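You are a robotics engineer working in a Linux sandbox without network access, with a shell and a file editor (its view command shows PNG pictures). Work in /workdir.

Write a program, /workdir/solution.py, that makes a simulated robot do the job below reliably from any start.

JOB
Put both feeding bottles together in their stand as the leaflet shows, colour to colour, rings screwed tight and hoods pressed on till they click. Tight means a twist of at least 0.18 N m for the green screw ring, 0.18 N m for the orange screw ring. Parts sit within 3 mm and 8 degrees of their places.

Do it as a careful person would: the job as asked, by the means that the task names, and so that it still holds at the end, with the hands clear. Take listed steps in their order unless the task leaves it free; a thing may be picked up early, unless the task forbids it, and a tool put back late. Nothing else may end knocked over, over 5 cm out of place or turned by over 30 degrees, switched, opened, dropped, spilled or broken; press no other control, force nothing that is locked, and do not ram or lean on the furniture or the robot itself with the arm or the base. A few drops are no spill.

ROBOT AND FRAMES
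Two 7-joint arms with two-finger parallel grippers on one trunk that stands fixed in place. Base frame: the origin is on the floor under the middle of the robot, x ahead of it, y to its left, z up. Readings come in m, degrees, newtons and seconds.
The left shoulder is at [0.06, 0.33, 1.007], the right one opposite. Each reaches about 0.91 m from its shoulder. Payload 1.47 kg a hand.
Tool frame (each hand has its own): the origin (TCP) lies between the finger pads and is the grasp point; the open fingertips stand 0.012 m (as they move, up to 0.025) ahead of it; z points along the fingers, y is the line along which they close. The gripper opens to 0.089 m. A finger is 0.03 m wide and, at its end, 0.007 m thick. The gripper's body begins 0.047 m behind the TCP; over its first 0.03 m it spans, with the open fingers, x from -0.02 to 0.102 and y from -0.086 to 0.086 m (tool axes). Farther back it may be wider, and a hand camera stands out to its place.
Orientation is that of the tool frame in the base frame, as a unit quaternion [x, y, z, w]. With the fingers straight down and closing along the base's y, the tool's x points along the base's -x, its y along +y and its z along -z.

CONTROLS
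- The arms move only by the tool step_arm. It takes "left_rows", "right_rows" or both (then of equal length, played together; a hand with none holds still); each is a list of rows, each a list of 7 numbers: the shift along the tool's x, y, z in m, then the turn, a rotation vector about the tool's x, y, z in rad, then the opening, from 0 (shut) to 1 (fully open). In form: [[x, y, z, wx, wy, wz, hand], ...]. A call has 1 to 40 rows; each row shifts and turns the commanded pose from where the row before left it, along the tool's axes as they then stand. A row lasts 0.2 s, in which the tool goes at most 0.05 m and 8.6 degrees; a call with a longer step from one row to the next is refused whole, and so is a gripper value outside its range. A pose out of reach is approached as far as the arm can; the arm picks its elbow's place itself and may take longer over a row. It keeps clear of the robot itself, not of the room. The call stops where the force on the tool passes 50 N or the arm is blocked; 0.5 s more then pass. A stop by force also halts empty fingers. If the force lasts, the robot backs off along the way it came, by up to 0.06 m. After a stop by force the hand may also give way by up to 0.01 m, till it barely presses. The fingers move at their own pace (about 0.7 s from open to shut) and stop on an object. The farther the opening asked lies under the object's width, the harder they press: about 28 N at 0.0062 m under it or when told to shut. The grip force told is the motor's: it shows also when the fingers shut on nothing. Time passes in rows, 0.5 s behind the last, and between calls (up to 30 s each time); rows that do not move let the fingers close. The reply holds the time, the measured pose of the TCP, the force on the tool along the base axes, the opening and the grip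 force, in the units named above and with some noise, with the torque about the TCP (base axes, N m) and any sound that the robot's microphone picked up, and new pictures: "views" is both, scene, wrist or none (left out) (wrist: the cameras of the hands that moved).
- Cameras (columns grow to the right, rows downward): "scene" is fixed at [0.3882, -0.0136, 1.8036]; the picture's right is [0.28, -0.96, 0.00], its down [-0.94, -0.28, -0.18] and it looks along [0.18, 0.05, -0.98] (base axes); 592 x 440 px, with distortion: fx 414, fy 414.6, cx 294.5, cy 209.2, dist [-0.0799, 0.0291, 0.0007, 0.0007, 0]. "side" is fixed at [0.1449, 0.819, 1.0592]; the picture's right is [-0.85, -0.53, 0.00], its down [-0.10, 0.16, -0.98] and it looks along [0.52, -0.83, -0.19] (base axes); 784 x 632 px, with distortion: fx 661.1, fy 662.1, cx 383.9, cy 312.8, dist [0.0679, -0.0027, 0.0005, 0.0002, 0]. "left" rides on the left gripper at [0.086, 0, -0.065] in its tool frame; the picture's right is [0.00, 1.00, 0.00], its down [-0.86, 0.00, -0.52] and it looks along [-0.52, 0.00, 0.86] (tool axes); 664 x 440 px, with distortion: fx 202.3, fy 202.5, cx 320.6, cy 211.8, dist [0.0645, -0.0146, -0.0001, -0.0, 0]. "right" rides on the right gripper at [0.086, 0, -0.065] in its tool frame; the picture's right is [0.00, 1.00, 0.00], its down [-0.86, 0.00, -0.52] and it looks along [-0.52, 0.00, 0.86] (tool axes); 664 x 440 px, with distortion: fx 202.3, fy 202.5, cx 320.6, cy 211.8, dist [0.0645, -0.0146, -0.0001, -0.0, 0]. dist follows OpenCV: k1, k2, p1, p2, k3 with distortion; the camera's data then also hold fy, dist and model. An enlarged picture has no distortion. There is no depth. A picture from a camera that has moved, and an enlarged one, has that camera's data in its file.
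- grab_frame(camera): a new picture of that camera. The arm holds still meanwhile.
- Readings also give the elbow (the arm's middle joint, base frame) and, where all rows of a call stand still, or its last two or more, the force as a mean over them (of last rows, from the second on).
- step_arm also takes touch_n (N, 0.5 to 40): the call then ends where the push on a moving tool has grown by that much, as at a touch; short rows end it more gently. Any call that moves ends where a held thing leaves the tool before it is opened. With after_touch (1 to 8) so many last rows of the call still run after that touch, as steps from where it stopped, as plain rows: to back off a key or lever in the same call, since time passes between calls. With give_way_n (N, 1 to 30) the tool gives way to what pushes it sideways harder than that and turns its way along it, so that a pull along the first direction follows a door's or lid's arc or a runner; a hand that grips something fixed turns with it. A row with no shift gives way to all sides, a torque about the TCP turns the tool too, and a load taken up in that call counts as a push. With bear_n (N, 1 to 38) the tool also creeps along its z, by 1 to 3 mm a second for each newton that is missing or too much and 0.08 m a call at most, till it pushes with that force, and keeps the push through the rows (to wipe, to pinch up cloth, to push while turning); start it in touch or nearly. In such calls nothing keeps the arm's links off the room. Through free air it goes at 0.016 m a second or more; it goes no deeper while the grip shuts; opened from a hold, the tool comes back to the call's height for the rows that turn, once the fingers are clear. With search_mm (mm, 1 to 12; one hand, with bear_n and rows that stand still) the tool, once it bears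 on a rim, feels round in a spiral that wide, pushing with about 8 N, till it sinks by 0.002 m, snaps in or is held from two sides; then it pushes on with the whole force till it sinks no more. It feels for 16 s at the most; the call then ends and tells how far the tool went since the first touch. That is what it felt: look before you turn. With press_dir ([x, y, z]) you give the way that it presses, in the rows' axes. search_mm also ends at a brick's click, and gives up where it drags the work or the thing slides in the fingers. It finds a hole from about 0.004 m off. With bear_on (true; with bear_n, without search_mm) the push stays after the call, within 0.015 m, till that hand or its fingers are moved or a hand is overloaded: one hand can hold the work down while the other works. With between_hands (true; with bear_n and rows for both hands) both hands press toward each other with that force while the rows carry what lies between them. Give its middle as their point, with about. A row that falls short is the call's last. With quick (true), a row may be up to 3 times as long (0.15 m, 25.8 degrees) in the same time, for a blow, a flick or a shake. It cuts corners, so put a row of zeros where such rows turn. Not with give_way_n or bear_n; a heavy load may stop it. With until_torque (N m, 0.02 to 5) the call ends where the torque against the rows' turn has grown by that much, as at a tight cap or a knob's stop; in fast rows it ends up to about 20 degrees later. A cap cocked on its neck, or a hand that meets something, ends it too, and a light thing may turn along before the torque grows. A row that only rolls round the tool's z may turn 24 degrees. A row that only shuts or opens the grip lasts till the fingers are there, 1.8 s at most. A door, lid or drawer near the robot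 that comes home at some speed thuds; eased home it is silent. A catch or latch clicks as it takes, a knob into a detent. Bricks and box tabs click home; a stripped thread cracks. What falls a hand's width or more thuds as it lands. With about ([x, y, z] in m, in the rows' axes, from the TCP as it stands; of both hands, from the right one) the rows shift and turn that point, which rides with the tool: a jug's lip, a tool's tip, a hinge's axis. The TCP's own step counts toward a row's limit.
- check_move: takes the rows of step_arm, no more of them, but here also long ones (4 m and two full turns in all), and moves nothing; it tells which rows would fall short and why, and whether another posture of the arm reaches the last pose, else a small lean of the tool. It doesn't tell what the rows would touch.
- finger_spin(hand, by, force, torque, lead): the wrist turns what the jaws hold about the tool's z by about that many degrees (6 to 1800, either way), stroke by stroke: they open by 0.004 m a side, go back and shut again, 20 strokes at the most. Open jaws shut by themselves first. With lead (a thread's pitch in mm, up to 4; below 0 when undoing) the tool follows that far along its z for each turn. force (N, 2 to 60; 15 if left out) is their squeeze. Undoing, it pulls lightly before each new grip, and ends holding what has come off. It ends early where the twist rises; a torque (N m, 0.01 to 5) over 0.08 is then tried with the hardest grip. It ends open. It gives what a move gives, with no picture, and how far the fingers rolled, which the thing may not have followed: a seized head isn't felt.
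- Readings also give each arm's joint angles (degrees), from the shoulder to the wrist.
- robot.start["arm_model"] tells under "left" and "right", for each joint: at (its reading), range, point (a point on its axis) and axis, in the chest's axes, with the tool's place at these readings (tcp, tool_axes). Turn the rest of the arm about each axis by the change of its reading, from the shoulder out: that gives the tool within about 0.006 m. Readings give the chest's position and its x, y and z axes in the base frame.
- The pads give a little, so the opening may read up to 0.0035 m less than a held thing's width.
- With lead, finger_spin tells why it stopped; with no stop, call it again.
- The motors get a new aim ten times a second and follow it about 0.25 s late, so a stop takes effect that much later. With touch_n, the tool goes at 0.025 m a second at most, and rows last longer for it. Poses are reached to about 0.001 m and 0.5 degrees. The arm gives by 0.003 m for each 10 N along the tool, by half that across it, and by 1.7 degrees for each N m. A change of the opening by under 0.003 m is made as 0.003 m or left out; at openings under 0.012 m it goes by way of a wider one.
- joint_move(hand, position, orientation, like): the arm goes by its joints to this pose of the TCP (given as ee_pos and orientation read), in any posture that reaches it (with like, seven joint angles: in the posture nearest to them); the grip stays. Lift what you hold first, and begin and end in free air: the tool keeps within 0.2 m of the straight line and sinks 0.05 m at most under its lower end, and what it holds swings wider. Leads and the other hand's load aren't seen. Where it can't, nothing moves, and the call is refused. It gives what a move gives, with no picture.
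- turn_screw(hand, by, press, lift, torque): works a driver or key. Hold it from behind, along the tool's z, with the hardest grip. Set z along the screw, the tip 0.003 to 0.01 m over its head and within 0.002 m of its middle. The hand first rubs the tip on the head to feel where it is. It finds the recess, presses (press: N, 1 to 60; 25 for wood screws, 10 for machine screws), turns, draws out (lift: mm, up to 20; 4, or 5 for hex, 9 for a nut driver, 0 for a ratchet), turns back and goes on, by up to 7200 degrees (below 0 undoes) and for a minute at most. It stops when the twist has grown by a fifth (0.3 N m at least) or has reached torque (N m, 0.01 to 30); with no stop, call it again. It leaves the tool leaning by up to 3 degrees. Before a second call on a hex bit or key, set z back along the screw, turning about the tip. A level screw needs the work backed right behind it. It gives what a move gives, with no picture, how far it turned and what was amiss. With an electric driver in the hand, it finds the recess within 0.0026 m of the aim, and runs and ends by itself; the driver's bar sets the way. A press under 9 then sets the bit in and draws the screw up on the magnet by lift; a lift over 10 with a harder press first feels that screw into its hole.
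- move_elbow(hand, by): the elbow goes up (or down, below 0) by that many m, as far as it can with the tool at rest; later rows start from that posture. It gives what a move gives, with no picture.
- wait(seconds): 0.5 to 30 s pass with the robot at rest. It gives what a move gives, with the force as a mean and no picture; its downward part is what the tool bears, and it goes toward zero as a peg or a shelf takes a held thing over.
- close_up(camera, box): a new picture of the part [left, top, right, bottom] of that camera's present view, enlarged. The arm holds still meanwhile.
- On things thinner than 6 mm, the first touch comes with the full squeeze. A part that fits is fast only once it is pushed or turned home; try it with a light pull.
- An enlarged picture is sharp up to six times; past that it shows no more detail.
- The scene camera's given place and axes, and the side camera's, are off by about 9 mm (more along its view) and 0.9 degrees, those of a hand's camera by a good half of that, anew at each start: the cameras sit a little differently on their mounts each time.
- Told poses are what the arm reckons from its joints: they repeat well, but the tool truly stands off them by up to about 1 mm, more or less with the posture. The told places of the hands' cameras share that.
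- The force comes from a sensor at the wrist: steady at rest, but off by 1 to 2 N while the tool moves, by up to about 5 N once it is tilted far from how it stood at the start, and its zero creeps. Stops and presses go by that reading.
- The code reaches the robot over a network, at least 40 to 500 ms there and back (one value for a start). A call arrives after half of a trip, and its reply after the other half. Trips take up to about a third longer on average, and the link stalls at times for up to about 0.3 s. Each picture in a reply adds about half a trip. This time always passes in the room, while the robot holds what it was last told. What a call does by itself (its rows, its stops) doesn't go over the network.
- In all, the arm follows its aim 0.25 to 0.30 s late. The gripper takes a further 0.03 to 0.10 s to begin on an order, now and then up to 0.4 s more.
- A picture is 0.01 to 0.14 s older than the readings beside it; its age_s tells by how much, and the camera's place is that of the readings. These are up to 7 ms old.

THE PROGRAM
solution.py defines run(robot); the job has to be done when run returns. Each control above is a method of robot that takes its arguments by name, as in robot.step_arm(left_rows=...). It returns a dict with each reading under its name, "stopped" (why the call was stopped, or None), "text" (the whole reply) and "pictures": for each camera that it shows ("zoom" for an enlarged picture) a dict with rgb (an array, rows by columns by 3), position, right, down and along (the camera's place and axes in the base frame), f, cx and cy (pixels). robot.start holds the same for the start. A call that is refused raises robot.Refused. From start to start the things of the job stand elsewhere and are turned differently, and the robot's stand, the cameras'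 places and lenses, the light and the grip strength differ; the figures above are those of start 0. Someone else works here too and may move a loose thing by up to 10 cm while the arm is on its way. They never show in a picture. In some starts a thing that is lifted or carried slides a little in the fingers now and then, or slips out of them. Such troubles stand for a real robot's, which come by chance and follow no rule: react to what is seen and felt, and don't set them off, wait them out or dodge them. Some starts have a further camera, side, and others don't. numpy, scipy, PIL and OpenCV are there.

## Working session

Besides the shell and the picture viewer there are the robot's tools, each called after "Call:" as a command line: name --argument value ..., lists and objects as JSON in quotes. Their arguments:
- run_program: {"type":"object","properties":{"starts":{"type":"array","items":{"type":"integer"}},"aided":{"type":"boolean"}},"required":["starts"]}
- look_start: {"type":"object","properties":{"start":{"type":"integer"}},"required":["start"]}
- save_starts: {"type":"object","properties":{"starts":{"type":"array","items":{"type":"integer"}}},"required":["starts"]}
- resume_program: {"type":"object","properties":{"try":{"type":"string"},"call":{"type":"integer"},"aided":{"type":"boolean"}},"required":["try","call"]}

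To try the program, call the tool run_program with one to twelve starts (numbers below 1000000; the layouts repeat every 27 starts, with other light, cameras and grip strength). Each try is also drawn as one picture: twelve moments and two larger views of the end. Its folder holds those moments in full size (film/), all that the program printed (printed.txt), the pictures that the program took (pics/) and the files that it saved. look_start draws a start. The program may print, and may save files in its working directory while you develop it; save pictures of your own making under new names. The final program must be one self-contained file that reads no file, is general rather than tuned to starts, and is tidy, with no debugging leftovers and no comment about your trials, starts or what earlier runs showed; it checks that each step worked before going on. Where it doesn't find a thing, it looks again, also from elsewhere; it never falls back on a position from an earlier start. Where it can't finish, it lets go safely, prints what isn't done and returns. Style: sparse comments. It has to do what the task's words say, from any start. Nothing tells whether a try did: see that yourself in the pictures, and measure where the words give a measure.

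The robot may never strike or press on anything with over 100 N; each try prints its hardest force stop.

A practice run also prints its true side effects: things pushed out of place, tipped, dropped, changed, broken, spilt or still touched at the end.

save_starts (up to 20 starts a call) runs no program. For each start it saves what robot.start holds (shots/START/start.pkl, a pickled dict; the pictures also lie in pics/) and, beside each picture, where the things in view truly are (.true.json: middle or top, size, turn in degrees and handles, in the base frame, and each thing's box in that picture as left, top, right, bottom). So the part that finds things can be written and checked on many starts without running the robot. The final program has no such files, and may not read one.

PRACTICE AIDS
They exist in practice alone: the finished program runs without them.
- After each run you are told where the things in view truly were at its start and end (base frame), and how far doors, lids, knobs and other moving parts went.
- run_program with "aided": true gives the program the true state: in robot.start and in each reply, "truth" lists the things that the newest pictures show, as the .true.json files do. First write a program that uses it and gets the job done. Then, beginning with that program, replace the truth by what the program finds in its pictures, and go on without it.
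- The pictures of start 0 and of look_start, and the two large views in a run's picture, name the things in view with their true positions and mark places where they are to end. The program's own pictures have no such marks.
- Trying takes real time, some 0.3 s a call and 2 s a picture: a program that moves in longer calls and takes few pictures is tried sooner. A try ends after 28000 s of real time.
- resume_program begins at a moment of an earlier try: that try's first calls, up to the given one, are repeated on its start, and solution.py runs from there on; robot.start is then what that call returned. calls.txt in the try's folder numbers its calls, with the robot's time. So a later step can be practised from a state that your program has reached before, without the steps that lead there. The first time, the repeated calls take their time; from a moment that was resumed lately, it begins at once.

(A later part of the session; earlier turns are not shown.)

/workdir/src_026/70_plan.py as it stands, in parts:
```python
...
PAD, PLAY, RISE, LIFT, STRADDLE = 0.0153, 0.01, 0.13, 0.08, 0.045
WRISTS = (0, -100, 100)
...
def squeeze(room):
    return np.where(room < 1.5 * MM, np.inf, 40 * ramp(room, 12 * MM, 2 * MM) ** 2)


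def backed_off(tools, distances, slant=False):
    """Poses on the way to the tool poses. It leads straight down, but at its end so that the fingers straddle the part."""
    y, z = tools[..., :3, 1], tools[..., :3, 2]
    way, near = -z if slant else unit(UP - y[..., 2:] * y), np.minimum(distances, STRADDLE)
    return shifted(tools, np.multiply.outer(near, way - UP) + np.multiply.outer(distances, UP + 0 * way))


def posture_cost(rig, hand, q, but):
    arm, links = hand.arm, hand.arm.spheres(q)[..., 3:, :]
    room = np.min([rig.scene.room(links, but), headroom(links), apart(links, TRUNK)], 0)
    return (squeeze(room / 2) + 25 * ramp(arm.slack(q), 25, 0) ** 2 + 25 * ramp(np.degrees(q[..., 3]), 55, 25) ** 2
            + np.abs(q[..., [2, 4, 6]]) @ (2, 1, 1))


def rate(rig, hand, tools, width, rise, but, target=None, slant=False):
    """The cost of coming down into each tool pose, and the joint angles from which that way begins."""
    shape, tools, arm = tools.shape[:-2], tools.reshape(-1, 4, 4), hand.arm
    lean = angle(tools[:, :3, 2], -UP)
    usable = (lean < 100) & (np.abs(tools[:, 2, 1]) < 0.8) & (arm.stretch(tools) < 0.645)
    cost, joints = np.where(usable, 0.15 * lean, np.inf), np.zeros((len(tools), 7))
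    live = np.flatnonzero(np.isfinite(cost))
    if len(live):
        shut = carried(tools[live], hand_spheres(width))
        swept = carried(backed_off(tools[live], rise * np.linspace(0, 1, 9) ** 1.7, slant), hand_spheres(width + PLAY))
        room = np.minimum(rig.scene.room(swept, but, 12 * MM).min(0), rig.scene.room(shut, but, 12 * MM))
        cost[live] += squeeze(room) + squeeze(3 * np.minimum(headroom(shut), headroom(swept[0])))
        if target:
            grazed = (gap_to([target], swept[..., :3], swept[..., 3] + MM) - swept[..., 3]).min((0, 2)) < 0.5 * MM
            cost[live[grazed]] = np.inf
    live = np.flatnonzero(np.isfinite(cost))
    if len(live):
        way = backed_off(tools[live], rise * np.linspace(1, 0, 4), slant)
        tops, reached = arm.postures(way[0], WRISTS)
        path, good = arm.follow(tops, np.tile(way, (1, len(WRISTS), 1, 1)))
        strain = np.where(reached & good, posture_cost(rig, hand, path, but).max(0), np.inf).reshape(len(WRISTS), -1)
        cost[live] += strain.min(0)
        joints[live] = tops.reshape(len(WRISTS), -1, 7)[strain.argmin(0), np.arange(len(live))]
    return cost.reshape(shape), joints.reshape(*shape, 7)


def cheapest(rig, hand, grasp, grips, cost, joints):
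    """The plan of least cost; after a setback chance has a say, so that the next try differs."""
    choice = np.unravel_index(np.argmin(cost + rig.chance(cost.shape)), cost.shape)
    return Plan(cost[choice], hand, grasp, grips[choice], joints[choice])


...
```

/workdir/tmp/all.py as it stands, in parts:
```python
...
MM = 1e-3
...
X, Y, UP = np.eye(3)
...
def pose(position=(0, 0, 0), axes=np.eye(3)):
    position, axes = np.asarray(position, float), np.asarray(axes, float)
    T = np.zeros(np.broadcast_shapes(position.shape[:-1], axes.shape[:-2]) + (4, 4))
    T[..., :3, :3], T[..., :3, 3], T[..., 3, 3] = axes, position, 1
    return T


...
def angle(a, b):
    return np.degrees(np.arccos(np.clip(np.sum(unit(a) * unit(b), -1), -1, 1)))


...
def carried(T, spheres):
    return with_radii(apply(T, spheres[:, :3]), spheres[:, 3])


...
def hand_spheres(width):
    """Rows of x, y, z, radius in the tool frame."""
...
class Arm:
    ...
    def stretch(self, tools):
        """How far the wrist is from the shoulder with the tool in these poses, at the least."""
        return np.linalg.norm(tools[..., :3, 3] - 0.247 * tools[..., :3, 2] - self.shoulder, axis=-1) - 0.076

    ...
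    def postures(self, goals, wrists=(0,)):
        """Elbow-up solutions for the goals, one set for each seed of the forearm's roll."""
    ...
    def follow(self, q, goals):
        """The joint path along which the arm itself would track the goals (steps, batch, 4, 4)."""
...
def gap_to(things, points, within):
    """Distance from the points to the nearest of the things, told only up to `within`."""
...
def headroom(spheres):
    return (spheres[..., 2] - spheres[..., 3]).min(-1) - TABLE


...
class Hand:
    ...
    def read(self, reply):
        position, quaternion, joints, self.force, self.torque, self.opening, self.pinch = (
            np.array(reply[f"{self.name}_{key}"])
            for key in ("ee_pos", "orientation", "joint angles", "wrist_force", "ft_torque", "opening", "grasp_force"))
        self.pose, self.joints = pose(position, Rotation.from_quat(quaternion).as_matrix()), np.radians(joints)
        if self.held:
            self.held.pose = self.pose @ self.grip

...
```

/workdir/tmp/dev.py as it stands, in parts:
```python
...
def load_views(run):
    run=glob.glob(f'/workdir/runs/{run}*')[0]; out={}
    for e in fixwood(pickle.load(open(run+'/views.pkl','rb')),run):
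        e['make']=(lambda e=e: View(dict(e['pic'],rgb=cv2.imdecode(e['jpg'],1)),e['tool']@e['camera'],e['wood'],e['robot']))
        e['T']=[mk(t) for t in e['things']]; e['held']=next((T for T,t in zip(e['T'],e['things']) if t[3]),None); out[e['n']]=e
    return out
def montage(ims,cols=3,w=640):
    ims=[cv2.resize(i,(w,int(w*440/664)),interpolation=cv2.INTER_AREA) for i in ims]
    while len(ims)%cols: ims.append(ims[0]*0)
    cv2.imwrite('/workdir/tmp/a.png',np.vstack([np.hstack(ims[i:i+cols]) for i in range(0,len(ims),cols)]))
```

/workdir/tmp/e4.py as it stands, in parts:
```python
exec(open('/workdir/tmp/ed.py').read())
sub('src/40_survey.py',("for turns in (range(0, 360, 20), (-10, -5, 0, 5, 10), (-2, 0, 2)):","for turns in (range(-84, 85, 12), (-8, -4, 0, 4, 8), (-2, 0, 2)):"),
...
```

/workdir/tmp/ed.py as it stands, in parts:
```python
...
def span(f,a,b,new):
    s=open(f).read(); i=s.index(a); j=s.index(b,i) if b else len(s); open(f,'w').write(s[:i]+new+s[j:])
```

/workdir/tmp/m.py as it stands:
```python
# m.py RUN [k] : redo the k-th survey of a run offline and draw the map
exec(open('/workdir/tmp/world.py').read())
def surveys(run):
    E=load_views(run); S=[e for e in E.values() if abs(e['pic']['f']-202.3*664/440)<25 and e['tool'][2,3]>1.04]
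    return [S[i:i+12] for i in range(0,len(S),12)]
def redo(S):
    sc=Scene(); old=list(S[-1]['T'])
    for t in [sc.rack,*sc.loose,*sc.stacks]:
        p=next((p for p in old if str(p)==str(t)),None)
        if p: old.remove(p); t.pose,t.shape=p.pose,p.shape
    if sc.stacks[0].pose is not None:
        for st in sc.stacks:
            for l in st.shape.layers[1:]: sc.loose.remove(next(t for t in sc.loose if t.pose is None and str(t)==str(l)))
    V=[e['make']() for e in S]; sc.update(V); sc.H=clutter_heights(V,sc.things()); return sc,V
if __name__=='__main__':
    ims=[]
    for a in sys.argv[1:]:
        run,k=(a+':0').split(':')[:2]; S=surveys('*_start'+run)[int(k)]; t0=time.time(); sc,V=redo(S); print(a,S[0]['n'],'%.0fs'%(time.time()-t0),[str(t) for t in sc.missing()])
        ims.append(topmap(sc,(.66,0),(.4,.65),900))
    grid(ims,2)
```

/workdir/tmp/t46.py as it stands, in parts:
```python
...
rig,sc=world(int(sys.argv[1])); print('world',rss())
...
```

```bash
cd /workdir && cat src/10_kin.py | sed -n 1,237p; cat tmp/t46.py; cat tmp/ed.py; cat dev/99_debug.py
```

```text
"""Assemble two feeding bottles in their stand: bottles, vent tubes, teats, rings, hoods."""
import collections
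import contextlib
import copy
import functools
import itertools

import cv2
import numpy as np
from scipy import ndimage
from scipy.spatial import ConvexHull
from scipy.spatial.distance import cdist
from scipy.spatial.transform import Rotation

MM = 1e-3
TABLE = 0.74
HANDS = ("left", "right")
COLOURS = ("green", "orange")
X, Y, UP = np.eye(3)
FULL_OPENING = 0.0888


class Trouble(Exception):
    """A step did not work out."""


# ---------------------------------------------------------------- geometry

def unit(v):
    return v / np.maximum(np.linalg.norm(v, axis=-1, keepdims=True), 1e-12)


def turn(axis, degrees):
    return Rotation.from_rotvec(np.multiply.outer(np.radians(degrees), axis)).as_matrix()


def pose(position=(0, 0, 0), axes=np.eye(3)):
    position, axes = np.asarray(position, float), np.asarray(axes, float)
    T = np.zeros(np.broadcast_shapes(position.shape[:-1], axes.shape[:-2]) + (4, 4))
    T[..., :3, :3], T[..., :3, 3], T[..., 3, 3] = axes, position, 1
    return T


def shifted(T, by):
    return pose(T[..., :3, 3] + by, T[..., :3, :3])


def apply(T, points):
    return points @ np.swapaxes(T[..., :3, :3], -1, -2) + T[..., None, :3, 3]


def inverse(T):
    return np.linalg.inv(T)


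def about(centre, axes):
    return pose(centre - axes @ centre, axes)


def along(position, axis):
    """A pose whose z lies along the given axis."""
    z = unit(np.asarray(axis, float))
    y = unit(np.cross(z, X if abs(z[2]) > 0.9 else -UP))
    return pose(position, np.column_stack([np.cross(y, z), y, z]))


def angle(a, b):
    return np.degrees(np.arccos(np.clip(np.sum(unit(a) * unit(b), -1), -1, 1)))


def tool_axes(heading, lean=0.0):
    """Fingers down, hand camera behind the heading; lean swings the fingertips toward the heading."""
    return turn(UP, heading) @ turn(Y, -np.asarray(lean, float)) @ np.diag([-1.0, 1, -1])


def between(A, B, count):
    """Poses on the straight way from A to B, without A."""
    share = np.arange(1, count + 1)[:, None] / count
    spin = Rotation.from_matrix(A[:3, :3].T @ B[:3, :3]).as_rotvec()
    return pose(A[:3, 3] + share * (B[:3, 3] - A[:3, 3]),
                A[:3, :3] @ Rotation.from_rotvec(share * spin).as_matrix())


def line(A, B, step):
    degrees = np.degrees(Rotation.from_matrix(A[:3, :3].T @ B[:3, :3]).magnitude())
    return between(A, B, 1 + int(max(np.linalg.norm((B - A)[:3, 3]) / step, degrees / 7)))


# ---------------------------------------------------------------- the robot's body

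def fingertip(width):
    """How far the fingertips stand ahead of the TCP at this opening."""
    return np.sqrt(0.055 ** 2 - (width / 2 - 0.009) ** 2) - 0.030


def lattice(xs, ys, zs, radius):
    return np.array([(x, y, z, radius) for x in xs for y in ys for z in zs])


def with_radii(centres, radii):
    return np.concatenate([centres, np.broadcast_to(radii, centres.shape[:-1])[..., None]], -1)


def carried(T, spheres):
    return with_radii(apply(T, spheres[:, :3]), spheres[:, 3])


def apart(spheres, others):
    """The least gap between each set of spheres and the others."""
    flat = spheres.reshape(-1, 4)
    gaps = (cdist(flat[:, :3], others[:, :3]) - others[:, 3]).min(1) - flat[:, 3]
    return gaps.reshape(spheres.shape[:-1]).min(-1)


TRUNK = np.vstack([lattice([0.06], (-0.33, 0.33), (0.7, 0.8, 0.9), 0.08), lattice([0], [0], (0.05, 0.35), 0.22)])


def hand_spheres(width):
    """Rows of x, y, z, radius in the tool frame."""
    w, tip = width / 2 / MM, fingertip(width) / MM
    swing = np.arcsin((w - 9) / 55)
    knuckle = np.array([35 + 56 * np.sin(swing + 0.56), -91 + 56 * np.cos(swing + 0.56)])
    root, joint = np.array([35, -91]), np.array([w + 11, tip - 46])
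    links = [a + s * (b - a) for a, b in ((root, knuckle), (joint, knuckle)) for s in (0.3, 0.6, 0.85)]
    side = np.vstack([
        lattice((-12.8, -6.4, 0, 6.4, 12.8), [w + 3.2], tip - np.array([3.2, 11, 19, 28, 37]), 3.2),
        lattice((-4.5, 4.5), [w + 10], tip - np.array([12, 20, 28, 36]), 3.6),
        lattice((-7, 7), [joint[0]], [joint[1], joint[1] - 9], 8),
        [(0, y, z, 10) for y, z in links]])
    body = np.vstack([
        lattice((-14, 0, 14), (-41, -21, 0, 21, 41), [-58], 12),
        lattice((-11, 11), (-34, 0, 34), [-78], 19),
        lattice((-9, 9), (-27, 0, 27), (-104, -130), 27),
        lattice([-47], (-10, 10), (-90, -107), 13),
        lattice([89], [0], [-73], 22),
        [(45, 0, -111, 9), (58, 0, -102, 9), (71, 0, -92, 9)]])
    return np.vstack([side, side * (1, -1, 1, 1), body]) * MM


class Arm:
    """Kinematics of one arm, for whole batches of joint angles (radians)."""

    POSTURE = np.array([0, 0.05, 1, 0, 0.15, 0, 0.1])

    def __init__(self, start, hand):
        model = start["arm_model"][hand]
        chest = pose(start["chest position"], np.array(start["chest axes"]).T)
        self.at = np.radians(model["at"])
        self.low, self.high = np.radians(model["range"]).T
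        self.points = apply(chest, np.array(model["point"]))
        self.axes = unit(np.array(model["axis"]) @ chest[:3, :3].T)
        axes = Rotation.from_matrix(np.array(model["tool_axes"]).T).as_matrix()
        self.tool = chest @ pose(model["tcp"], axes)
        self.shoulder = self.points[1]
        self.cross = np.cross(np.eye(3), self.axes[:, None])
        shoulder, upper, elbow, wrist, flange = self.points[[1, 2, 3, 4, 6]]
        forearm = self.axes[4] * np.sign(self.axes[4] @ (elbow - wrist))
        links = [(2, shoulder + s * (upper - shoulder), 0.08) for s in (0, 0.35, 0.7)]
        links += [(3, elbow, 0.085)]
        links += [(4, wrist + s * forearm, 0.066) for s in (0.07, 0.14, 0.21, 0.28)]
        links += [(4, wrist + s * self.axes[5], 0.06) for s in (-0.045, 0, 0.045)]
        links += [(4, wrist + 0.07 * forearm + s * self.axes[5], 0.06) for s in (-0.04, 0.04)]
        links += [(5, flange - s * self.tool[:3, 2], 0.05) for s in (0.015, 0.055, 0.1)]
        self.link = np.array([link[0] for link in links])
        self.centres = np.array([link[1] for link in links])
        self.radii = np.array([link[2] for link in links])

    def frames(self, q):
        d = (q - self.at)[..., None, None]
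        R = np.eye(3) + np.sin(d) * self.cross + (1 - np.cos(d)) * (self.cross @ self.cross)
        F = pose(self.points - (R @ self.points[..., None])[..., 0], R)
        for j in range(1, 7):
            F[..., j, :, :] = F[..., j - 1, :, :] @ F[..., j, :, :]
        return F

    def forward(self, q):
        return self.frames(q)[..., 6, :, :] @ self.tool

    def spheres(self, q):
        F = self.frames(q)[..., self.link, :, :]
        return with_radii((F[..., :3, :3] @ self.centres[..., None])[..., 0] + F[..., :3, 3], self.radii)

    def stretch(self, tools):
        """How far the wrist is from the shoulder with the tool in these poses, at the least."""
        return np.linalg.norm(tools[..., :3, 3] - 0.247 * tools[..., :3, 2] - self.shoulder, axis=-1) - 0.076

    def slack(self, q):
        """Degrees left to the nearest joint limit."""
        return np.degrees(np.minimum(q - self.low, self.high - q).min(-1))

    def solve(self, goals, q, rounds=30, posture=True):
        """Joint angles for each goal, starting from q, and whether they reach it."""
        q = np.array(np.broadcast_to(q, (len(goals), 7)))
        for k in range(rounds + 1):
            F = self.frames(q)
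            T = F[:, 6] @ self.tool
            spin = Rotation.from_matrix(goals[:, :3, :3] @ np.swapaxes(T[:, :3, :3], 1, 2)).as_rotvec()
            miss = np.hstack([goals[:, :3, 3] - T[:, :3, 3], 0.25 * spin])
            if k == rounds:
                return q, np.linalg.norm(miss, axis=1) < 0.7 * MM
            axes = (F[..., :3, :3] @ self.axes[..., None])[..., 0]
            points = (F[..., :3, :3] @ self.points[..., None])[..., 0] + F[..., :3, 3]
            Jt = np.concatenate([np.cross(axes, T[:, None, :3, 3] - points), 0.25 * axes], 2)
            J = np.swapaxes(Jt, 1, 2)
            wish = np.zeros_like(q)
            if posture and k < rounds - 6:
                wish = np.clip(q, self.low + 0.5, self.high - 0.5) - q - 0.3 * self.POSTURE * q
            damping = 1e-5 + 0.05 * np.sum(miss ** 2, 1)
            rest = miss[..., None] - J @ wish[..., None]
            step = wish + (Jt @ np.linalg.solve(J @ Jt + damping[:, None, None] * np.eye(6), rest))[..., 0]
            step /= np.maximum(1, np.abs(step).max(1, keepdims=True) / 0.5)
            q = q + step
            if posture and k < rounds // 2:
                q[:, 6] = (q[:, 6] + np.pi) % (2 * np.pi) - np.pi
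            q = np.clip(q, self.low, self.high)

    def postures(self, goals, wrists=(0,)):
        """Elbow-up solutions for the goals, one set for each seed of the forearm's roll."""
        out = goals[:, :3, 3] - 0.2 * goals[:, :3, 2] - self.shoulder
        found = []
        for wrist in wrists:
            q = np.tile(np.radians([0, 15, 0, 100, wrist, 60, 0]), (len(goals), 1))
            q[:, 0] = np.arctan2(out[:, 1], out[:, 0]) * self.axes[0, 2]
            x = self.forward(q)[:, :3, :2]
            roll = np.arctan2(*np.einsum("nij,ni->jn", x, goals[:, :3, 0])[::-1])
            q[:, 6] = roll * (self.axes[6] @ self.tool[:3, 2])
            found.append(self.solve(goals, q))
        return np.concatenate([f[0] for f in found]), np.concatenate([f[1] for f in found])

    def follow(self, q, goals):
        """The joint path along which the arm itself would track the goals (steps, batch, 4, 4)."""
        path, good = [], np.ones(len(q), bool)
        for goal in goals:
            q, reached = self.solve(goal, q, 4, posture=False)
            good &= reached & (self.slack(q) > 3)
            path.append(q)
        return np.array(path), good
# peak memory of the stages
exec(open('/workdir/tmp/world.py').read())
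import tracemalloc,resource
def rss(): return resource.getrusage(resource.RUSAGE_SELF).ru_maxrss/1024
def stage(name,f):
    tracemalloc.start(); t0=time.time(); r=f(); print(name,'peak %.0f MB'%(tracemalloc.get_traced_memory()[1]/1e6),'rss %.0f'%rss(),'%.0fs'%(time.time()-t0),flush=True); tracemalloc.stop(); return r
print('base',rss())
rig,sc=world(int(sys.argv[1])); print('world',rss())
for p in sc.loose[::2]: stage('fetch '+str(p),lambda:plan_fetch(rig,p))
stage('transfer',lambda:plan_transfer(rig,sc.loose[2],sc.stacks[0]))
h=rig.hands[0]; p=sc.loose[2]; h.held,h.grasp,h.grip=p,GRASPS[p.kind],inverse(GRASPS[p.kind].grips[0,9]); stage('put',lambda:plan_put(rig,h,sc.stacks[0])); h.held=None
for k in list(SEATS)[:4]:
    for s in sc.stacks: heap(s,k)
stage('hold',lambda:plan_hold(rig,sc.stacks[0]))
E=load_views('027_start124'); S=[e for e in E.values() if not e['T'] and np.any(e['wood'])][-12:]; V=stage('views',lambda:[e['make']() for e in S]); stage('update',lambda:Scene().update(V))
def sub(f,*pairs):
    s=open(f).read()
    for a,b in pairs:
        assert s.count(a)==1,(f,a,s.count(a)); s=s.replace(a,b)
    open(f,'w').write(s)
def span(f,a,b,new):
    s=open(f).read(); i=s.index(a); j=s.index(b,i) if b else len(s); open(f,'w').write(s[:i]+new+s[j:])


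# ================= development hooks =================
import pickle, time, traceback
np.set_printoptions(precision=1, suppress=True, linewidth=220)
DBG = dict(n=0, truth={}, views=[], depth=0, t0=time.time(), last=None)
def _log(*a): print(f"{DBG['n']:3d}", ' ' * DBG['depth'] + ' '.join(str(x) for x in a))
def _true(thing):
    name = {'bottle': thing.colour + ' feeding bottle', 'teat': 'teat', 'vent tube': 'vent tube', 'stack': 'bottle stand', 'rack': 'drip rack', 'plate': 'bottle stand'}.get(thing.kind, str(thing))
    C = [t for t in DBG['last'] or [] if t['name'] == name]
    if not C or thing.pose is None: return ''
    def mid(t):
        c = np.array(t['centre'])
        return c + turn(UP, t['yaw'])[:, 0] * (-.046 if thing.colour == 'green' else .046) + UP * (thing.middle[2] - c[2]) if thing.kind == 'stack' else c
    t = min(C, key=lambda t: np.linalg.norm(mid(t) - thing.middle))
    return f"err {(thing.middle - mid(t)) / MM} tilt {angle(thing.axis, UP):.1f}/{t['tilt']}"
_call = Rig.call
def call(self, control, **a):
    DBG['n'] += 1
    try: r = _call(self, control, **a)
    except Trouble as e:
        _log('REFUSED', control, str(e)[:300])
        if 'like' in a:
            h = self.hands[HANDS.index(a['hand'])]; P = h.arm.forward(np.linspace(h.joints, np.radians(a['like']), 21))[:, :3, 3]
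            _log('   from', np.degrees(h.joints).round(), 'to', np.round(a['like']), 'dev %.0f sink %.0f' % (np.linalg.norm(P - np.linspace(P[0], P[-1], 21), axis=1).max() / MM, (min(P[0, 2], P[-1, 2]) - P[:, 2].min()) / MM))
        raise
    if r.get('truth'): DBG['last'] = r['truth']
    name = a.get('hand') or next((k[:-5] for k in a if k.endswith('_rows')), None)
    if name:
        h = self.hands[HANDS.index(name)]
        extra = [l[:110] for l in r['text'].split('\n') if l and not l.startswith(('left_', 'right_', 'chest', 'clock', 'left joints', 'right joints', 'stopped:'))]
        _log('.', control[:5], name[0], len(a.get(name + '_rows', [])) or '', np.round(h.pose[:3, 3] / MM, 1), 'F', h.force, 'Tz %.2f op %.1f' % (h.torque[2], h.opening / MM), r[name + '_grasp_force'],
             'dq %.0f' % np.abs(np.degrees(h.joints) - a['like']).max() if 'like' in a else '', extra or '')
    return r
Rig.call = call
_play = Rig.play
def play(self, hand, path, **o):
    r = _play(self, hand, path, **o)
    if not r and len(path) > 2: _log('  miss', (hand.pose - path[-1])[:3, 3] / MM, '%.2f' % np.degrees(Rotation.from_matrix(hand.pose[:3, :3].T @ path[-1][:3, :3]).magnitude()))
    return r
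Rig.play = play
_view, _picture = Rig.view, Rig.picture
def picture(self, hand, box):
    DBG['pic'] = _picture(self, hand, box); return DBG['pic']
def view(self, hand, box):
    v = _view(self, hand, box); p = DBG['pic']
    DBG['views'].append(dict(n=DBG['n'], hand=hand.name, pic={k: p[k] for k in p if k != 'rgb'}, jpg=cv2.imencode('.jpg', p['rgb'], [cv2.IMWRITE_JPEG_QUALITY, 95, cv2.IMWRITE_JPEG_SAMPLING_FACTOR, cv2.IMWRITE_JPEG_SAMPLING_FACTOR_444])[1], tool=hand.pose, camera=hand.camera, wood=hand.wood, robot=v.robot, opening=hand.opening,
                             things=[(t.kind, t.colour, t.pose.copy(), t is hand.held, [(l.kind, l.colour, l.pose) for l in getattr(t.shape, 'layers', [])]) for t in self.scene.things()], truth=DBG['last']))
    return v
Rig.view, Rig.picture = view, picture
_fit_thing = fit_thing
def fit_thing(thing, views, others, spread, **o):
    f, s = _fit_thing(thing, views, others, spread, **o)
    if len(views) == 1 and DBG.get('in') != 'survey': _log('fit', thing, 'sup %.2f' % s, 'n', len(visible_outline(f, views[0], others)[0]), 'mv', (f.middle - thing.middle) / MM, '%.1f' % angle(f.axis, thing.axis), _true(f))
    return f, s
_rating = rating
def rating(score, support, views):
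    r = _rating(score, support, views)
    if DBG.get('in') == 'inspect': _log('rating %.2f score %.2f' % (r, score))
    return r
def _wrap(cls, name):
    f = getattr(cls, name)
    def g(self, *a, **k):
        def d(x):
            if isinstance(x, Plan): return '%s tilt %.0f cost %.0f w%.0f q%s' % (x.hand.name + ' slant' * x.slant, angle(x.grip[:3, 2], -UP) * np.sign(x.grip[2, 0] + 1e-9), x.cost, x.grasp.width / MM, np.degrees(x.joints).round().astype(int).tolist())
            return x.name if isinstance(x, Hand) else str(x) if isinstance(x, (Thing, str)) else ''
        _log('>', name, *map(d, a)); DBG['depth'] += 1; old = DBG.get('in'); DBG['in'] = name
        try:
            r = f(self, *a, **k)
            if name == 'survey':
                for t in self.scene.things(): _log(t, np.round(t.middle / MM), _true(t))
            return r
        except Trouble as e:
            if not getattr(e, 'told', 0): _log('!! TROUBLE', str(e)[:200]); e.told = 1; DBG.setdefault('troubles', []).append(f"{DBG['n']}:{str(e)[:70]}")
            raise
        finally: DBG['depth'] -= 1; DBG['in'] = old
    setattr(cls, name, g)
for _n in [n for n in 'survey pick put_down relocate seat add reach tighten press recover inspect gauge flip clear_way make_room'.split() if hasattr(Job, n)]: _wrap(Job, _n)
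_run = run
def run(robot):
    try: _run(robot)
    except Exception: print(traceback.format_exc()[-1500:])
    pickle.dump(DBG['views'], open('views.pkl', 'wb'))
    print(' ' * 4000, '\nEND calls', DBG['n'], 'real %.0f cpu %.0f' % (time.time() - DBG['t0'], time.process_time()), DBG.get('troubles'))
```

```bash
cd /workdir && cat > tmp/e1.py <<'EOF'
exec(open('/workdir/tmp/ed.py').read())
span('src/70_plan.py','def rate(rig','def cheapest(','''def crowding(scene, tools, width, rise, but, target, slant):
    """The cost of what stands near the gripper's way down into each tool pose."""
    shut = carried(tools, hand_spheres(width))
    swept = carried(backed_off(tools, rise * np.linspace(0, 1, 9) ** 1.7, slant), hand_spheres(width + PLAY))
    room = np.minimum(scene.room(swept, but, 12 * MM).min(0), scene.room(shut, but, 12 * MM))
    cost = squeeze(room) + squeeze(3 * np.minimum(headroom(shut), headroom(swept[0])))
    if target:
        cost[(gap_to([target], swept[..., :3], swept[..., 3] + MM) - swept[..., 3]).min((0, 2)) < 0.5 * MM] = np.inf
    return cost


def batches(cost, size=300):
    """The indices of the finite costs, in portions that spare the memory."""
    live = np.flatnonzero(np.isfinite(cost))
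    return [live[first:first + size] for first in range(0, len(live), size)]


def rate(rig, hand, tools, width, rise, but, target=None, slant=False):
    """The cost of coming down into each tool pose, and the joint angles from which that way begins."""
    shape, tools, arm = tools.shape[:-2], tools.reshape(-1, 4, 4), hand.arm
    lean = angle(tools[:, :3, 2], -UP)
    usable = (lean < 100) & (np.abs(tools[:, 2, 1]) < 0.8) & (arm.stretch(tools) < 0.645)
    cost, joints = np.where(usable, 0.15 * lean, np.inf), np.zeros((len(tools), 7))
    for live in batches(cost):
        cost[live] += crowding(rig.scene, tools[live], width, rise, but, target, slant)
    for live in batches(cost):
        way = backed_off(tools[live], rise * np.linspace(1, 0, 4), slant)
        tops, reached = arm.postures(way[0], WRISTS)
        path, good = arm.follow(tops, np.tile(way, (1, len(WRISTS), 1, 1)))
        strain = np.where(reached & good, posture_cost(rig, hand, path, but).max(0), np.inf).reshape(len(WRISTS), -1)
        cost[live] += strain.min(0)
        joints[live] = tops.reshape(len(WRISTS), -1, 7)[strain.argmin(0), np.arange(len(live))]
    return cost.reshape(shape), joints.reshape(*shape, 7)


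''')
EOF
python3 tmp/e1.py && ./build.sh dev && python3 tmp/t46.py 14; cat tmp/k.py; cat tmp/v.py; cat tmp/dev.py
```

```text
1877 solution.py
base 119.3828125
world 263.328125
fetch green bottle peak 41 MB rss 263 6s
fetch blue vent tube peak 100 MB rss 263 12s
fetch tan teat peak 40 MB rss 263 2s
fetch green screw ring peak 40 MB rss 263 3s
fetch green hood peak 41 MB rss 263 5s
transfer peak 47 MB rss 263 1s
put peak 65 MB rss 263 6s
hold peak 56 MB rss 263 2s
views peak 139 MB rss 274 0s
update peak 133 MB rss 441 37s
# k.py RUN a b : log with only the last fit of each picture
import subprocess,sys,re
L=subprocess.run(['python','/workdir/tmp/l.py',*sys.argv[1:]],capture_output=True,text=True).stdout.split('\n')
for l,n in zip(L,L[1:]+['']):
    if ' fit ' in l and l.split(' sup')[0]==n.split(' sup')[0]: continue
    if re.match(r'\d+ [lr] \d',l) and 'TOUCH' not in l and 'stopped' not in l and 'heard' not in l: continue
    print(re.sub(r' Tz \S+| q\[.*\]','',l)[:125])
# v.py RUN n1 n2 ... : pictures with the believed outlines (before the fit)
exec(open('/workdir/tmp/dev.py').read())
E=load_views(sys.argv[1]); ims=[]
for n in map(int,sys.argv[2:]):
    e=E[min(E,key=lambda k:abs(k-n))]; v=e['make'](); im=cv2.imdecode(e['jpg'],1)[...,::-1].copy()
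    T=[t for t in e['T'] if v.frames(t.middle[None])[0] or np.linalg.norm(t.middle-e['tool'][:3,3])<.2]
    im=draw(v,T,im); cv2.putText(im,str(e['n']),(5,20),0,.7,(0,255,255),2); ims.append(im)
montage(ims,3 if len(ims)!=4 else 2)
import glob,pickle,time,sys,os
os.environ.setdefault('OMP_NUM_THREADS','1'); os.environ.setdefault('OPENBLAS_NUM_THREADS','1')
exec(compile(''.join(open(f).read() for f in sorted(glob.glob('/workdir/src/*.py'))),'/workdir/tmp/all.py','exec'))
open('/workdir/tmp/all.py','w').write(''.join(open(f).read() for f in sorted(glob.glob('/workdir/src/*.py'))))
cv2.setNumThreads(1)
np.set_printoptions(precision=2,suppress=True,linewidth=200)
def truth_things(tr):
    out=[]
    for t in tr:
        n=t['name']; c=np.array(t['centre']); f=np.r_[c[:2],t['foot_top_z'][0]]; col=n.split()[0]
        if 'feeding' in n: out.append(Thing('bottle',col,pose(f)))
        elif 'screw ring' in n: out.append(Thing('screw ring',col,pose(f)))
        elif 'hood' in n: out.append(Thing('hood',col,pose(f)))
        elif n=='teat': out.append(Thing('teat','tan',pose(f)))
        elif n=='vent tube': out.append(Thing('vent tube','blue',pose(c-UP*.0375)))
        elif n=='drip rack': out.append(Thing('rack','white',pose(f,turn(UP,t['yaw']))))
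        elif n=='bottle stand':
            R=turn(UP,t['yaw']); out+=[Thing('socket','green',pose(f-.046*R[:,0])),Thing('socket','orange',pose(f+.046*R[:,0])),Thing('plate','white',pose(f,R))]
    return out
def alltruth(log,st):
    seen={}
    for tr in [st['truth']]+[e['truth'] for e in log]:
        for t in tr or []: seen[(t['name'],tuple(np.round(t['centre'],2)))]=t
    return list(seen.values())
def load_survey(s):
    log,st=pickle.load(open(f'/workdir/runs/019_start{s}/survey.pkl','rb')); views=[]; cal={}
    for h in HANDS:
        E=[e for e in log if e['tag']=='fingers' and e['hand']==h]
        M,sup=calibrate([e['pic'] for e in E],[e['opening'] for e in E])
        im=E[0]['pic']['rgb'][:300].astype('f4'); wood=np.median(chroma(im)[im.max(-1)>70],0); cal[h]=(M,sup,wood)
        for e in log:
            if e['tag']=='survey' and e['hand']==h:
                c=e['pic']; T=pose(c['position'],Rotation.from_matrix(np.column_stack([c['right'],c['down'],c['along']])).as_matrix())@inverse(MOUNT)
                S=hand_spheres(e['opening'])[:-4]; views.append(View(c,T@M,wood,np.c_[apply(T,S[:,:3]),S[:,3]])); views[-1].hand=h
    return views,truth_things(alltruth(log,st)),cal,st
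def draw(view,things,im=None,col=(0,0,255),k=1):
    im=cv2.resize(view.image[...,::-1].astype('u1'),None,fx=k,fy=k) if im is None else im
    for t in things:
        if isinstance(t.shape,Blocks):
            for m,h in zip(t.shape.middles,t.shape.halves):
                C=view.project(apply(t.pose,m+h*lattice((-1,1),(-1,1),(-1,1),0)[:,:3]))*k
                if np.abs(C).max()<5000:
                    for a in range(8):
                        for b in (1,2,4):
                            if a&b: cv2.line(im,tuple(C[a].astype(int).tolist()),tuple(C[a^b].astype(int).tolist()),(255,0,0),1)
            continue
        p,_,sd,_=t.outline(view.eye); p=p[view.shows(p+.3*MM*unit(sd),things)]
        for u in np.rint((view.project(p)+.5)*k-.5).astype(int): im[max(0,u[1]):u[1]+k,max(0,u[0]):u[0]+k]=col
    return im
def mk(t): return Thing(*t[:3],shape=Pile(*[Thing(*l) for l in t[4]]) if t[0]=='stack' else None)
def fixwood(E,run):
    if int(run.split('/runs/')[1][:3])<25:
        for h in HANDS:
            e=min((e for e in E[:12] if e['hand']==h and e['tool'][2,3]>1.04),key=lambda e:np.linalg.norm(e['tool'][:2,3]-(.46,0)))
            w=wood_colour(View(dict(e['pic'],rgb=cv2.imdecode(e['jpg'],1)),e['tool']@e['camera']))
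            for e in E:
                if e['hand']==h: e['wood']=w
        for e in E: e['things']=[(t+([],))[:5] for t in e['things'] if t[0]!='socket']
    return E
def load_views(run):
    run=glob.glob(f'/workdir/runs/{run}*')[0]; out={}
    for e in fixwood(pickle.load(open(run+'/views.pkl','rb')),run):
        e['make']=(lambda e=e: View(dict(e['pic'],rgb=cv2.imdecode(e['jpg'],1)),e['tool']@e['camera'],e['wood'],e['robot']))
        e['T']=[mk(t) for t in e['things']]; e['held']=next((T for T,t in zip(e['T'],e['things']) if t[3]),None); out[e['n']]=e
    return out
def montage(ims,cols=3,w=640):
    ims=[cv2.resize(i,(w,int(w*440/664)),interpolation=cv2.INTER_AREA) for i in ims]
    while len(ims)%cols: ims.append(ims[0]*0)
    cv2.imwrite('/workdir/tmp/a.png',np.vstack([np.hstack(ims[i:i+cols]) for i in range(0,len(ims),cols)]))
```

```bash
cd /workdir && ls runs/027_start125 runs/027_start122; grep -n "TROUBLE\|> survey\|> pick" runs/027_start125/printed.txt | cut -c1-170 | head -70
```

```text
runs/027_start122:
calls.txt
film
film.png
pics
printed.txt
solution.py

runs/027_start125:
calls.txt
film
film.png
pics
printed.txt
solution.py
views.pkl
1:  0 > survey
41: 59  > pick right tilt 0 cost 0 w54 q[-5, 7, 0, 112, 0, 61, -5] green bottle
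81: 84  > pick right tilt 0 cost 0 w54 q[7, -1, 0, 121, 0, 60, 7] orange bottle
121:109  > pick left tilt -20 cost 19 w21 q[70, 7, 2, 158, 58, -46, -17] blue vent tube
168:141  > pick left tilt 80 cost 22 w21 q[23, 22, 2, 98, 5, 59, -77] blue vent tube
210:168  > pick right tilt 0 cost 0 w31 q[27, -1, 0, 130, 0, 51, -3] tan teat
294:202   !! TROUBLE the tan teat did not go down onto its seat
325:217  > pick right tilt 0 cost 0 w31 q[34, 18, 0, 106, 0, 57, -11] tan teat
334:224   !! TROUBLE the tan teat is not where it was
338:225 > survey
363:265  > pick right tilt 0 cost 2 w31 q[38, 10, 1, 116, 0, 54, -95] tan teat
409:294  > pick right tilt 15 cost 8 w55 q[53, 20, -1, 108, -2, 37, 9] green screw ring
451:320   > pick left tilt 90 cost 29 w55 q[6, 45, 17, 64, -12, 74, -158] orange screw ring
458:327    !! TROUBLE the orange screw ring is not where it was
462:328 > survey
485:366   > pick left slant tilt -90 cost 46 w55 q[15, 52, 11, 49, -21, 88, -156] orange screw ring
492:373    !! TROUBLE the orange screw ring is not where it was
496:374 > survey
520:413   > pick right tilt 120 cost 27 w55 q[-42, 4, 1, 133, 81, 26, -63] orange screw ring
526:418    !! TROUBLE the orange screw ring is not where it was
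530:419 > survey
552:459  !! TROUBLE no screw ring for the orange stack is to be seen
554:459 > survey
576:499  !! TROUBLE no screw ring for the orange stack is to be seen
578:499 > survey
602:539   > pick left tilt 90 cost 31 w55 q[7, 46, 17, 62, -12, 75, -158] orange screw ring
609:546    !! TROUBLE the orange screw ring is not where it was
613:547 > survey
634:585  !! TROUBLE no screw ring for the orange stack is to be seen
636:585 > survey
658:625  !! TROUBLE no screw ring for the orange stack is to be seen
```

```bash
cd /workdir && sed -n 22,40p runs/027_start125/printed.txt | cut -c1-120; cat tmp/p.py; cat tmp/t28.py; python3 - <<'EOF'
exec(open('/workdir/tmp/dev.py').read())
E=load_views('027_start125')
S=[e for e in E.values() if e['n']<60]
print([(e['n'],e['hand'],np.round(e['tool'][:3,3],2)) for e in S])
ims=[cv2.imdecode(e['jpg'],1)[...,::-1].copy() for e in S[-6:]]
montage(ims,3)
EOF
```

```text
 51  . joint r  [ 679.6 -370.7 1080.2] F [-0.1 -0.2 -0.4] Tz 0.00 op 88.3 0.0 dq 1 
 54  . joint r  [ 629.4 -370.4 1070.2] F [-0.1  0.2 -0.3] Tz -0.01 op 88.3 0.0 dq 1 
 57  . joint r  [ 460.  -370.  1059.8] F [ 0.1  0.  -0.2] Tz 0.00 op 88.3 0.1 dq 2 
 59  white rack [650. 179. 774.] 
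 59  white plate [620. -71. 744.] err [  0.6  -0.7 -13. ] tilt 0.0/0
 59  green bottle [ 557. -370.  799.] err [-0.7 -0.1  0. ] tilt 0.0/0
 59  orange bottle [ 515. -274.  799.] err [-0.1  0.5  0. ] tilt 0.0/0
 59  blue vent tube [418. -11. 756.] err [ 0.  -1.3  1.6] tilt 75.2/74
 59  blue vent tube [576. 116. 755.] err [ 1.1 -1.1  0.8] tilt 74.6/74
 59  tan teat [511. -25. 761.] err [ 0.8 -1.2  0. ] tilt 0.0/0
 59  tan teat [ 451. -135.  761.] err [-0.9 -0.1  0. ] tilt 0.0/0
 59  green screw ring [435. 143. 751.] err [ 0.7 -1.   0.5] tilt 0.0/0
 59  orange screw ring [704. 178. 768.] err [177.7 352.   17.9] tilt 89.6/0
 59  green hood [ 447. -376.  765.] err [-1.2  0.1 -0. ] tilt 0.0/0
 59  orange hood [542. 211. 765.] err [ 1.2 -1.9 -0. ] tilt 0.0/0
 59  green stack [619. -25. 757.] err [ 1.8 -1.2  0. ] tilt 0.0/0
 59  orange stack [ 620. -116.  757.] err [-0.7 -0.1  0. ] tilt 0.0/0
 59 > clear_way
 59 > add bottle green stack
# p.py RUN k i j l: survey pictures and their paint classes
exec(open('/workdir/tmp/m.py').read().split("if __name__")[0])
def paintim(v):
    C=dict(COL,wood=(40,70,100),white=(255,255,255)); return np.clip(sum(v.paints[k][...,None]*np.array(C[k]) for k in v.paints),0,255).astype('u1')
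if __name__=='__main__':
    S=surveys('*_start'+sys.argv[1])[int(sys.argv[2])]; V=[S[int(i)]['make']() for i in sys.argv[3:]]
    print([S[int(i)]['wood'] for i in sys.argv[3:]])
    montage([v.image[...,::-1].astype('u1') for v in V]+[paintim(v) for v in V],len(V))
# first surveys of saved runs: rating of true and of false places
exec(open('/workdir/tmp/world.py').read())
_s=sightings; LOG=[]
def sightings(thing,*a):
    r=_s(thing,*a); LOG.extend(r); return r
for run in sys.argv[1:]:
    E=load_views(run); S=[]
    for e in E.values():
        if e['T']: break
        S.append(e)
    S=[e for e in S if np.any(e['wood'])][-12:]
    TT=truth_things(alltruth([dict(truth=e['truth']) for e in S],dict(truth=None)))
    sc=Scene(); LOG.clear(); V=[e['make']() for e in S]; sc.update(V); H=clutter_heights(V,sc.things())
    def err(t):
        C=[np.linalg.norm((x.middle-t.middle)[:2]) for x in TT if x.colour==t.colour and x.kind=={'stack':'socket'}.get(t.kind,t.kind)]
        return min(C) if C else 9
    true=collections.defaultdict(float); false=collections.defaultdict(float)
    for r,t in LOG:
        if err(t)<.01: k=(str(t),*np.round(min((x.middle for x in TT),key=lambda m:np.linalg.norm((m-t.middle)[:2]))[:2],3)); true[k]=max(true[k],r)
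        elif all(np.linalg.norm((x.middle-t.middle)[:2])>.03 for x in sc.things()) and t.kind!='rack': false[str(t)]=max(false[str(t)],r)
    print(run[-2:],len(V),'miss',[str(t) for t in sc.missing()+[sc.rack] if t.pose is None],'bad',[(str(t),round(err(t),3)) for t in sc.things() if err(t)>.008 and t.kind!='plate'],
      'low',['%s %.2f'%(k[0],r) for k,r in true.items() if r<.35],'false',['%s %.2f'%(k,r) for k,r in false.items() if r>.17],flush=True)
    pickle.dump(([(t.kind,t.colour,t.pose) for t in sc.things()],H),open(f'/workdir/tmp/world{int(run.split("start")[1])%27}.pkl','wb'))
[(12, 'left', array([0.46, 0.11, 1.06])), (15, 'left', array([0.46, 0.11, 1.06])), (18, 'left', array([0.63, 0.11, 1.07])), (21, 'left', array([0.68, 0.11, 1.08])), (24, 'left', array([0.68, 0.37, 1.08])), (27, 'left', array([0.63, 0.37, 1.07])), (30, 'left', array([0.46, 0.37, 1.06])), (41, 'right', array([ 0.46, -0.11,  1.06])), (44, 'right', array([ 0.46, -0.11,  1.06])), (47, 'right', array([ 0.63, -0.11,  1.07])), (50, 'right', array([ 0.68, -0.11,  1.08])), (53, 'right', array([ 0.68, -0.37,  1.08])), (56, 'right', array([ 0.63, -0.37,  1.07])), (59, 'right', array([ 0.46, -0.37,  1.06]))]
```

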